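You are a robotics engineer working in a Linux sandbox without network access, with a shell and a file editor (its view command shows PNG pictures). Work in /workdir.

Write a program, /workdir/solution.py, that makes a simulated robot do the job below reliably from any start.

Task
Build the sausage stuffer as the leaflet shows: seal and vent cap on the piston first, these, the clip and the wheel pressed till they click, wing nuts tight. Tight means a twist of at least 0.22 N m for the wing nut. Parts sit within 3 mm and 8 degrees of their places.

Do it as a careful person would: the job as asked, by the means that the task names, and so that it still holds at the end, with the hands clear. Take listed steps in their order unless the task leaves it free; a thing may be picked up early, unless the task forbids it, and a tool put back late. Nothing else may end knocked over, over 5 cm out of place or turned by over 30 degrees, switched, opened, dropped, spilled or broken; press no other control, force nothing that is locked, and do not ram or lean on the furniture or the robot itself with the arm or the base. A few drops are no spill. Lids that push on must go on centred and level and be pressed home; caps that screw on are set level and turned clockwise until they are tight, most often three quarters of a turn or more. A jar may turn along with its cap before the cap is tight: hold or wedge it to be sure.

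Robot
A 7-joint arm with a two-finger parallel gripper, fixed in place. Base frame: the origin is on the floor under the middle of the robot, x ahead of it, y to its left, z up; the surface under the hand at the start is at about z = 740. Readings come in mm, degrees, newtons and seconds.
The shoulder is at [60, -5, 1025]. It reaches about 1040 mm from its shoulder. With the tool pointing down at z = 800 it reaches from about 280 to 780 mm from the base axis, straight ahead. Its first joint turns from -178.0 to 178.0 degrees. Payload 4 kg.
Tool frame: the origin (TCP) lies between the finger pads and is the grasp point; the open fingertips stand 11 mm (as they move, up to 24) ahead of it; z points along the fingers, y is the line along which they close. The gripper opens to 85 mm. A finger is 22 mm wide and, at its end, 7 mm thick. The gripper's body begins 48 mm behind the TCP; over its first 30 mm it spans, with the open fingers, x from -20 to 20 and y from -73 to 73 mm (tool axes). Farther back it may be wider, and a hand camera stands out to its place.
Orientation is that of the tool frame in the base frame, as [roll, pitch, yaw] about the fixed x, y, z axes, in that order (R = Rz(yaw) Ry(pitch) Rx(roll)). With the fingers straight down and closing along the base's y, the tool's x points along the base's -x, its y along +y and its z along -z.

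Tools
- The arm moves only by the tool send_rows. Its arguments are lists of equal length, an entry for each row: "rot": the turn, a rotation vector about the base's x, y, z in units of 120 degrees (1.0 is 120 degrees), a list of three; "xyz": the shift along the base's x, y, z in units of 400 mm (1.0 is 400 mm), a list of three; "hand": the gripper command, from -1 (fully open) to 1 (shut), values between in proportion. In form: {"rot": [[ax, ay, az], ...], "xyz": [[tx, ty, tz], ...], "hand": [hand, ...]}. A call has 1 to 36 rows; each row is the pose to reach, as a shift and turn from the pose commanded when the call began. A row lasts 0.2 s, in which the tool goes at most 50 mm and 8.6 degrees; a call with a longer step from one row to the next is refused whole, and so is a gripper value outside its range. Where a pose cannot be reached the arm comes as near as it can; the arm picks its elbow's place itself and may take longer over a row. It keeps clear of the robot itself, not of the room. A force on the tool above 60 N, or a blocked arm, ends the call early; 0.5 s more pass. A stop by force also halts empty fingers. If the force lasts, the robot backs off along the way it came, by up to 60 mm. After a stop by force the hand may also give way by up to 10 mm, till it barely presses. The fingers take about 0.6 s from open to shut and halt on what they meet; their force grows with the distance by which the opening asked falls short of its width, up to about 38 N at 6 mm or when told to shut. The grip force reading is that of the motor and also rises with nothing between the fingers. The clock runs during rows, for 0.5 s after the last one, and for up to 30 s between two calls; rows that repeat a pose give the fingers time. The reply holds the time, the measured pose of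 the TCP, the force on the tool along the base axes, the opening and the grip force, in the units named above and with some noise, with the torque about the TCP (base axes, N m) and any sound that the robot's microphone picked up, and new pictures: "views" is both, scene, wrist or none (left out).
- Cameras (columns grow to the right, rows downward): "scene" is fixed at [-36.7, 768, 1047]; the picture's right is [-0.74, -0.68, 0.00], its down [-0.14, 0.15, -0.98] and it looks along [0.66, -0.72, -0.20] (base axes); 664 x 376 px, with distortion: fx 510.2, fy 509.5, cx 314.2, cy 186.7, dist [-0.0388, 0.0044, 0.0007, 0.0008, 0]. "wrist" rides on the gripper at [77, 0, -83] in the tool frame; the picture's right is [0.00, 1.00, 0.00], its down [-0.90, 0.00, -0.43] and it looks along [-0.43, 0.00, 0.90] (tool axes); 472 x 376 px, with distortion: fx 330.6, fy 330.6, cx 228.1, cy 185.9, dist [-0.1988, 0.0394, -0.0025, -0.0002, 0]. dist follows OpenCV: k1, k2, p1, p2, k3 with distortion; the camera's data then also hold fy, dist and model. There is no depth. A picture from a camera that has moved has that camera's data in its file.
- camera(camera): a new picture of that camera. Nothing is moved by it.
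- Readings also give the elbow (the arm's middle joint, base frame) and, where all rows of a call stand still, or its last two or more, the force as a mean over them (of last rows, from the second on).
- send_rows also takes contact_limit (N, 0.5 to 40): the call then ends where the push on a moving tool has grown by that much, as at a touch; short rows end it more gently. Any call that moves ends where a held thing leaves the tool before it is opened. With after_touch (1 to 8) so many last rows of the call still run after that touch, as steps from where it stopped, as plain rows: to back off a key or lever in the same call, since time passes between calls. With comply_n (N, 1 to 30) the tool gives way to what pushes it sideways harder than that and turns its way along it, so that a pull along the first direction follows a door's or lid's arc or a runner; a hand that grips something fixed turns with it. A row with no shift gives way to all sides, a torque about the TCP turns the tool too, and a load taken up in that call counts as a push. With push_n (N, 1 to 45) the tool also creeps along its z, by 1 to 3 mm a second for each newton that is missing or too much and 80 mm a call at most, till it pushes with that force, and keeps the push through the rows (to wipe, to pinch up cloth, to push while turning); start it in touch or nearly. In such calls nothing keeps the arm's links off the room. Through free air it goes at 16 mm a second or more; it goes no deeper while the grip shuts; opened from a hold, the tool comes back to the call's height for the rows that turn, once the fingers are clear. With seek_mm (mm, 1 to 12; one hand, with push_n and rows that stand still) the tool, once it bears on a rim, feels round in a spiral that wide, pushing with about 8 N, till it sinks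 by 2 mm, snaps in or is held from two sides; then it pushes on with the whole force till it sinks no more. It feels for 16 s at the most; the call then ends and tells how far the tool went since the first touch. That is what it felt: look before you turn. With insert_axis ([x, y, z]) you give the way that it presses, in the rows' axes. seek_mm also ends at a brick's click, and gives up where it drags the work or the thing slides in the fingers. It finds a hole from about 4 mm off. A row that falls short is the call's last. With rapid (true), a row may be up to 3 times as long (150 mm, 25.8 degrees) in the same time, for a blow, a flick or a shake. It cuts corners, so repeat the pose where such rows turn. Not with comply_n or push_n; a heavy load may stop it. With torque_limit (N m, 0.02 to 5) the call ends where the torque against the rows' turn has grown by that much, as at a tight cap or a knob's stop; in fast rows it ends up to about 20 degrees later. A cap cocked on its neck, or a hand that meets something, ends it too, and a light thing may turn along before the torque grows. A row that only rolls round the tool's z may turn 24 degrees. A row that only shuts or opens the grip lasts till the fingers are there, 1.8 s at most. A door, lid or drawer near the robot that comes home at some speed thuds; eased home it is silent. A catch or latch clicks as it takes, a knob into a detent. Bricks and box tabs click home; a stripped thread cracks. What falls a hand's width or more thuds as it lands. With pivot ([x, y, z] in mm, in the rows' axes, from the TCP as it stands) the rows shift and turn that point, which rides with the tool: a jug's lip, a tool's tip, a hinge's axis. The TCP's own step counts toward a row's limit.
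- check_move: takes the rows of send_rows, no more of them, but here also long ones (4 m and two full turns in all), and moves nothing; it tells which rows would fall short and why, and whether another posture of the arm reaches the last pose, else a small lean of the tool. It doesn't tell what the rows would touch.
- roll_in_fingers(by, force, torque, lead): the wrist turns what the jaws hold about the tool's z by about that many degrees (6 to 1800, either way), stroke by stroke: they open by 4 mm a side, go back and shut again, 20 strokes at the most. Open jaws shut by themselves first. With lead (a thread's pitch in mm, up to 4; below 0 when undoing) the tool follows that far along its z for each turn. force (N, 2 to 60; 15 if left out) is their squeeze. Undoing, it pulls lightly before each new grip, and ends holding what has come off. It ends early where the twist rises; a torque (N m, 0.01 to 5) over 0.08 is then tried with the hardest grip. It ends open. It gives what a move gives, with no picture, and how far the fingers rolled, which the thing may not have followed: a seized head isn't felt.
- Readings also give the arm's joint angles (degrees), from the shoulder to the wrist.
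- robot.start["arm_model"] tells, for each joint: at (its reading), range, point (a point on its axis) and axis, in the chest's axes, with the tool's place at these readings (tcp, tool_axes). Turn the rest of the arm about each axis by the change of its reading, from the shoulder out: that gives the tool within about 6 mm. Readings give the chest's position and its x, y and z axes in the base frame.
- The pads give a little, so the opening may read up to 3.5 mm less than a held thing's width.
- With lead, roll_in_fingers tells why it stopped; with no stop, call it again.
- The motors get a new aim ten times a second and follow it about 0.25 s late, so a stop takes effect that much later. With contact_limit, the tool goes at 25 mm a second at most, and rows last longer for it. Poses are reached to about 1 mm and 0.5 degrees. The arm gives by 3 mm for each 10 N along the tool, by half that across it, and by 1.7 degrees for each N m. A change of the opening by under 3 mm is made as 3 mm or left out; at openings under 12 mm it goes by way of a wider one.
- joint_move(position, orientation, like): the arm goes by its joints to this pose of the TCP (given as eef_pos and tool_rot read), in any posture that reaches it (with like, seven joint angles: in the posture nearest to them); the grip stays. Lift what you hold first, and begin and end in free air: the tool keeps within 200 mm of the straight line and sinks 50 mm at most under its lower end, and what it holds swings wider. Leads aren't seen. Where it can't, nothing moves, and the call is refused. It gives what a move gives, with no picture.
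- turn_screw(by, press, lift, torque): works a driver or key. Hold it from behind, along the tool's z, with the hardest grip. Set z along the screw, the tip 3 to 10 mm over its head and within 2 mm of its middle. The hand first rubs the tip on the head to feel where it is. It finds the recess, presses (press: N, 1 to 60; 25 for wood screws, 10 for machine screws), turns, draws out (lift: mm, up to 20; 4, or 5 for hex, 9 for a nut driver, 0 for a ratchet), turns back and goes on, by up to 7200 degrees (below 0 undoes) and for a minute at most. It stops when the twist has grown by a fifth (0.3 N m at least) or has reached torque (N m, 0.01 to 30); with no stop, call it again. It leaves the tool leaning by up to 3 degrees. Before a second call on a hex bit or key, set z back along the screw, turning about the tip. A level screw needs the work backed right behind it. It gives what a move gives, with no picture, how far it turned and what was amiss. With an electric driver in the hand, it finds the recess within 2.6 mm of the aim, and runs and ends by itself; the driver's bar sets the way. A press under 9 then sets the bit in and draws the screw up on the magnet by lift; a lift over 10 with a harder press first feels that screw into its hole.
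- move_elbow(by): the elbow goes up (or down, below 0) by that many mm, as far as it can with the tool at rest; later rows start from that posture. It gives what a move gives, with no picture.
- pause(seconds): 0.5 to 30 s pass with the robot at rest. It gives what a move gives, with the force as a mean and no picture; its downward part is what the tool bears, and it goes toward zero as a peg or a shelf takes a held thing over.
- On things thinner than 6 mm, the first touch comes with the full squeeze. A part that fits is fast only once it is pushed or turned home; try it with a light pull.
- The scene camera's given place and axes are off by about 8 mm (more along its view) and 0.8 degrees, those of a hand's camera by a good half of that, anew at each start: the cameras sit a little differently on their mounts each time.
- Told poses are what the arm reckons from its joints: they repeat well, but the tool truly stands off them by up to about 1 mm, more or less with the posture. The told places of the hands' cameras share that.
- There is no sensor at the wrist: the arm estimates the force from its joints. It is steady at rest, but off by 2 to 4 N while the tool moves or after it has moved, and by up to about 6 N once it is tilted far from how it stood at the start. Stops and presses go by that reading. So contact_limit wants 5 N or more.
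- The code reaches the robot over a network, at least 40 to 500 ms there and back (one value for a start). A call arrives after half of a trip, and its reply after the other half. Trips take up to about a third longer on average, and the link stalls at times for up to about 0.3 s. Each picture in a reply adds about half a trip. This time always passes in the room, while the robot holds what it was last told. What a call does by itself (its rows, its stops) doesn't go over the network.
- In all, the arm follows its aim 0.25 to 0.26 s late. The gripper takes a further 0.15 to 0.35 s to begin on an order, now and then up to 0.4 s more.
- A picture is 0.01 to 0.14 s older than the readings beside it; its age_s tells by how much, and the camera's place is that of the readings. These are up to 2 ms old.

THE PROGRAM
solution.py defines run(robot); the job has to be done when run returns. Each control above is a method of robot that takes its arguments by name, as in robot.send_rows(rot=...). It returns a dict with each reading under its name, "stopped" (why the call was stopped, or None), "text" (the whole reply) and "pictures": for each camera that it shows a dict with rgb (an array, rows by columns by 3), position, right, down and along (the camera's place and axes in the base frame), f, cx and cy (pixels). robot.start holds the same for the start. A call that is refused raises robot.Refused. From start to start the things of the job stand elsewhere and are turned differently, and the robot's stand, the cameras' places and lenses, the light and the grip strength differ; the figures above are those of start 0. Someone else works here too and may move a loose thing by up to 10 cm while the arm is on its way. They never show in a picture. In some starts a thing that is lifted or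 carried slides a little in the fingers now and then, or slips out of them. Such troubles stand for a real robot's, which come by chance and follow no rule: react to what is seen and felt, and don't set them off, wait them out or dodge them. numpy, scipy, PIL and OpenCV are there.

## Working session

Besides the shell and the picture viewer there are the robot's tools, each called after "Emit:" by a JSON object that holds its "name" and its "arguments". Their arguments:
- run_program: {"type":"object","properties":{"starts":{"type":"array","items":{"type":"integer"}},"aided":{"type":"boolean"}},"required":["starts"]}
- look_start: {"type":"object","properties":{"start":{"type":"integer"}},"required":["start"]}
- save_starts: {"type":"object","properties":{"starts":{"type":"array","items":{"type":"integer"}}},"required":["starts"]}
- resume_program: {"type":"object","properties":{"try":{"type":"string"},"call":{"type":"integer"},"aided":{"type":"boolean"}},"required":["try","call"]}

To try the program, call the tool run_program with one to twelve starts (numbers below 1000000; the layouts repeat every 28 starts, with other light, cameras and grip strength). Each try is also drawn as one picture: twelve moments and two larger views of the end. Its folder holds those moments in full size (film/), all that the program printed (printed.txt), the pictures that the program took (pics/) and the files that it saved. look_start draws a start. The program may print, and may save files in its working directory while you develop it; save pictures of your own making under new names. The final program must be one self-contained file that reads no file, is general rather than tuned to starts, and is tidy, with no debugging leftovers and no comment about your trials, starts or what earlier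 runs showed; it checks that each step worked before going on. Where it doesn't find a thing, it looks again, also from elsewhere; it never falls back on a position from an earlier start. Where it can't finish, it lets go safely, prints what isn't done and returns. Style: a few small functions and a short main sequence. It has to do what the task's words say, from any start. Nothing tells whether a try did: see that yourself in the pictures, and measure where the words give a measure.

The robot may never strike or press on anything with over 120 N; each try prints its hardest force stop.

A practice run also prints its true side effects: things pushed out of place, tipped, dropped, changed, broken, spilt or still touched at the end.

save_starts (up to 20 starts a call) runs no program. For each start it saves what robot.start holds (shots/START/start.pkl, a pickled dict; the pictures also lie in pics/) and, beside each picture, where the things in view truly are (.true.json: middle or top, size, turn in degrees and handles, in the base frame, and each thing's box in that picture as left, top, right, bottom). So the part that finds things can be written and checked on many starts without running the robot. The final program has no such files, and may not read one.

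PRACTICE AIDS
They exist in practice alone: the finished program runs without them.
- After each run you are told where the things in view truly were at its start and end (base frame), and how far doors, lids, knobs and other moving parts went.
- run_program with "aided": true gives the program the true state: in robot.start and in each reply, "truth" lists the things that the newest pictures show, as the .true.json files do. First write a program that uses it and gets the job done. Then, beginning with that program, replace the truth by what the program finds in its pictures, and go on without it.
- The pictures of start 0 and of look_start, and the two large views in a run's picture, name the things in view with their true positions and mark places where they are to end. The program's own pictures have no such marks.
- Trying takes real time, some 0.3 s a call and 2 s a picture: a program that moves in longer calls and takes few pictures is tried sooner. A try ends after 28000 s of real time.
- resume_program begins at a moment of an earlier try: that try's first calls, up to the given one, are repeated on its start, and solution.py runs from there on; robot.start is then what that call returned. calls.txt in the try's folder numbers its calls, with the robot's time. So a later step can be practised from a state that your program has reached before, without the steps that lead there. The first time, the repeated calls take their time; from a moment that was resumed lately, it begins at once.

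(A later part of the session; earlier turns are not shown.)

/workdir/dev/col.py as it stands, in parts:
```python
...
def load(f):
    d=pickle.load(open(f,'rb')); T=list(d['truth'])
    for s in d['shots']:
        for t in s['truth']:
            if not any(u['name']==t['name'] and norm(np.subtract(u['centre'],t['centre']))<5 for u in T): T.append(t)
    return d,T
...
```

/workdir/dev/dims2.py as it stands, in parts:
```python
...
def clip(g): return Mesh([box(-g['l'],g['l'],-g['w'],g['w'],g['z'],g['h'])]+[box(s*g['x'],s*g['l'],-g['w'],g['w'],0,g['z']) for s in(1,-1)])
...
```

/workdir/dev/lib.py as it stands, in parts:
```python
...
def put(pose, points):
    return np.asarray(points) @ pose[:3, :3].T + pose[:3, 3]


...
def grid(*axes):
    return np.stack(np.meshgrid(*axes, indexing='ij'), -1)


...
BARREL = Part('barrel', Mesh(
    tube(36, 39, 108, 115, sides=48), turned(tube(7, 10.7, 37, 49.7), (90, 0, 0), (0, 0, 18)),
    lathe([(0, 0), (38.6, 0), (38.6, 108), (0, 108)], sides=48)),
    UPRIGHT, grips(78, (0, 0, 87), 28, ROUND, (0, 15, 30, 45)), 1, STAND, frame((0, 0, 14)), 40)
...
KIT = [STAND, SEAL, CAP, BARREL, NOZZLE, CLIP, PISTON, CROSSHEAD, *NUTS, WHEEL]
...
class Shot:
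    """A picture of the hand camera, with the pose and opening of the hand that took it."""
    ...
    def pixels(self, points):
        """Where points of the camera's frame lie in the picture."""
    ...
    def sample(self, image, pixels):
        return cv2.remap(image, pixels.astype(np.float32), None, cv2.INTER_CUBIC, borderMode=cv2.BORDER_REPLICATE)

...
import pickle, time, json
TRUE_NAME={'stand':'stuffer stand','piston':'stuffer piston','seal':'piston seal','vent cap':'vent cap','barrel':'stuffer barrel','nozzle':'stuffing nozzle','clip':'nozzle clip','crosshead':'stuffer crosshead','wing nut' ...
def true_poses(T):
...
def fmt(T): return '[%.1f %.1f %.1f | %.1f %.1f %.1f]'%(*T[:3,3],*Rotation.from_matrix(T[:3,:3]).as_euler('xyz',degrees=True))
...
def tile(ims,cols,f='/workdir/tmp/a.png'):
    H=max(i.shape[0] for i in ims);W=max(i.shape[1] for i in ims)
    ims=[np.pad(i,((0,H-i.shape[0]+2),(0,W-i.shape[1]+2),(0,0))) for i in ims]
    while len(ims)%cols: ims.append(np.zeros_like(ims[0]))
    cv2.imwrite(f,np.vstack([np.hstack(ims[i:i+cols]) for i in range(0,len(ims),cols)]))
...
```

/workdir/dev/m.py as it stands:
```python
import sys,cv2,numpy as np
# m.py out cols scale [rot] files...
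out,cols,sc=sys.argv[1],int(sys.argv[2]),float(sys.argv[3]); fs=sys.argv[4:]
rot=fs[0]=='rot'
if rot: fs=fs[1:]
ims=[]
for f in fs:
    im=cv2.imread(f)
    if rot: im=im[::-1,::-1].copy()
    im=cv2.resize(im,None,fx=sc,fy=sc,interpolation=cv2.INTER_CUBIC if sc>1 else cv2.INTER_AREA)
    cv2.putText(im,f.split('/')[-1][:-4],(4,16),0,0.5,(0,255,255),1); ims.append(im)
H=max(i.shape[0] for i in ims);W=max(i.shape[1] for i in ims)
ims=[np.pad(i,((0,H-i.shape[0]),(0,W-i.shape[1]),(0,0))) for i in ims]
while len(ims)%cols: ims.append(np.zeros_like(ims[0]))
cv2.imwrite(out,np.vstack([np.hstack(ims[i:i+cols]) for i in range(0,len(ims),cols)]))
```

```bash
cd /workdir; sed -n '150,260p' runs/015_start30/printed.txt | grep "true {" | grep -v stand | cut -c1-150;  sed -n '118,150p' runs/016_start30/printed.txt | grep "true {" | cut -c1-150; python3 dev/m.py tmp/a.png 4 0.5 runs/015_start30/v{09,16,17,18,19,20,31,32,34,35,39,40}*.png
```

```text
   true {'name': 'nozzle clip', 'centre': [345.0, 501.0, 779.0], 'yaw': 170.0, 'tilt': 0, 'foot_top_z': [770.0, 788.0]}
   true {'name': 'nozzle clip', 'centre': [524.0, 228.0, 807.0], 'yaw': 92.0, 'tilt': 0, 'foot_top_z': [798.0, 815.0]}
   true {'name': 'nozzle clip', 'centre': [524.0, 228.0, 788.0], 'yaw': 92.0, 'tilt': 1, 'foot_top_z': [779.0, 796.0]}
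   true {'name': 'nozzle clip', 'centre': [524.0, 228.0, 788.0], 'yaw': 92.0, 'tilt': 0, 'foot_top_z': [779.0, 796.0]}
   true {'name': 'stuffer piston', 'centre': [654.0, -64.0, 852.0], 'yaw': -72.0, 'tilt': 0, 'foot_top_z': [770.0, 934.0]}
   true {'name': 'stuffer piston', 'centre': [579.0, 229.0, 960.0], 'yaw': -84.0, 'tilt': 0, 'foot_top_z': [878.0, 1042.0]}
   true {'name': 'stuffer piston', 'centre': [580.0, 230.0, 841.0], 'yaw': -84.0, 'tilt': 0, 'foot_top_z': [759.0, 923.0]}
   true {'name': 'stuffer piston', 'centre': [578.0, 230.0, 841.0], 'yaw': -84.0, 'tilt': 0, 'foot_top_z': [759.0, 923.0]}
   true {'name': 'stuffer crosshead', 'centre': [477.0, 75.0, 781.0], 'yaw': 160.0, 'tilt': 0, 'foot_top_z': [770.0, 792.0]}
   true {'name': 'stuffer crosshead', 'centre': [579.0, 230.0, 941.0], 'yaw': -89.0, 'tilt': 1, 'foot_top_z': [929.0, 953.0]}
   true {'name': 'stuffer crosshead', 'centre': [580.0, 230.0, 893.0], 'yaw': -89.0, 'tilt': 0, 'foot_top_z': [882.0, 904.0]}
   true {'name': 'stuffer crosshead', 'centre': [579.0, 229.0, 893.0], 'yaw': -89.0, 'tilt': 0, 'foot_top_z': [882.0, 904.0]}
   true {'name': 'hand wheel', 'centre': [550.0, -95.0, 783.0], 'yaw': 28.0, 'tilt': 1, 'foot_top_z': [770.0, 796.0]}
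   true {'name': 'hand wheel', 'centre': [578.0, 228.0, 945.0], 'yaw': 154.0, 'tilt': 1, 'foot_top_z': [932.0, 958.0]}
   true {'name': 'stuffer piston', 'centre': [579.0, 230.0, 841.0], 'yaw': -84.0, 'tilt': 0, 'foot_top_z': [759.0, 923.0]}
   true {'name': 'hand wheel', 'centre': [579.0, 230.0, 923.0], 'yaw': 154.0, 'tilt': 1, 'foot_top_z': [910.0, 937.0]}
   true {'name': 'stuffer piston', 'centre': [580.0, 229.0, 841.0], 'yaw': -84.0, 'tilt': 0, 'foot_top_z': [759.0, 923.0]}
   true {'name': 'hand wheel', 'centre': [580.0, 229.0, 924.0], 'yaw': 153.0, 'tilt': 0, 'foot_top_z': [911.0, 936.0]}
```

View /workdir/tmp/a.png

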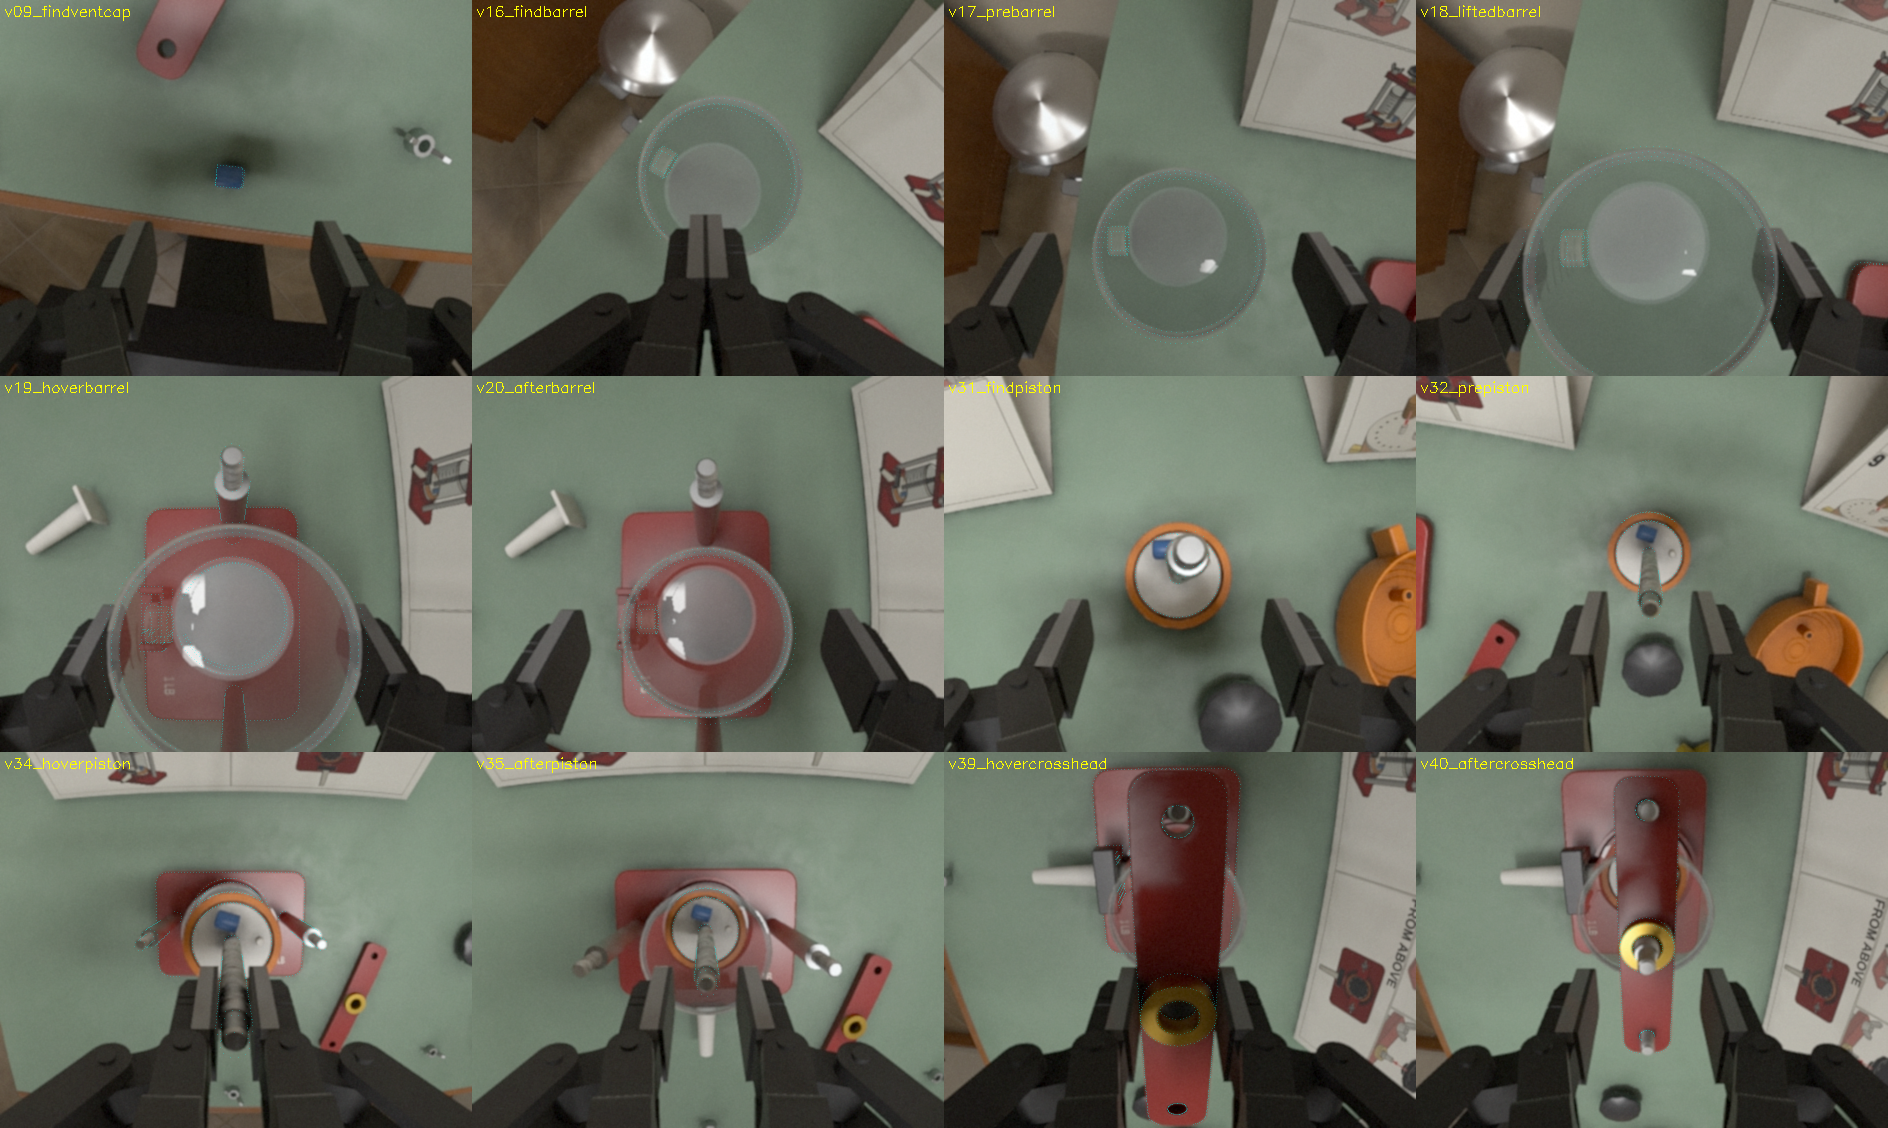

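```bash
cd /workdir/dev; cat > ring.py <<'E'
from lib import *
L=pickle.load(open('../runs/015_start30/log.pkl','rb'))
ims=[]
for e in L:
    if 'barrel' in e['tag'] and e['tag'][:3] in('fin','pre','lif','aft'):
        s=Shot(e['pic'],e['tool'],e['gap'],e['mount']); T=e['poses'][KIT.index(BARREL)].copy()
        t=true_poses(e['truth'])[BARREL]; z=[x for x in e['truth'] if x['name']=='stuffer barrel'][0]['foot_top_z']
        print(e['tag'],fmt(T),fmt(t),z,s.camera[:3,3].round())
        T[2,3]=z[0]; T[:3,:3]=t[:3,:3]
        row=[]
        for h in (0,115):
            p=grid(np.arange(30,48,.1),np.radians(np.arange(0,360,.8))); P=np.stack([p[...,0]*np.cos(p[...,1]),p[...,0]*np.sin(p[...,1]),0*p[...,0]+h],-1)
            im=s.sample(s.image,s.pixels(put(inv(s.camera)@T,P)))[:,:,::-1]; im=((im-50)*2).clip(0,255).astype(np.uint8).copy()
            for r in (35,40,45): im[int((r-30)*10),::12]=(0,0,255)
            row.append(im)
        ims+=row
tile(ims,4)
E
python3 ring.py
```

```text
findbarrel [621.9 476.0 740.0 | 0.0 0.0 -170.3] [623.1 475.6 740.0 | 0.0 0.0 -168.0] [740.0, 855.0] [ 605.  473. 1008.]
prebarrel [622.4 475.8 740.0 | 0.0 0.0 -169.9] [623.1 475.6 740.0 | 0.0 0.0 -168.0] [740.0, 855.0] [ 642.  481. 1001.]
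liftedbarrel [622.5 475.3 773.0 | 0.5 -0.7 -170.0] [623.1 476.6 740.0 | 0.0 0.0 -168.0] [770.0, 885.0] [644. 481. 982.]
afterbarrel [579.5 228.2 758.8 | 0.3 -0.1 -89.7] [578.5 229.3 740.0 | 0.0 0.0 -87.0] [754.0, 869.0] [ 578.  249. 1018.]
```

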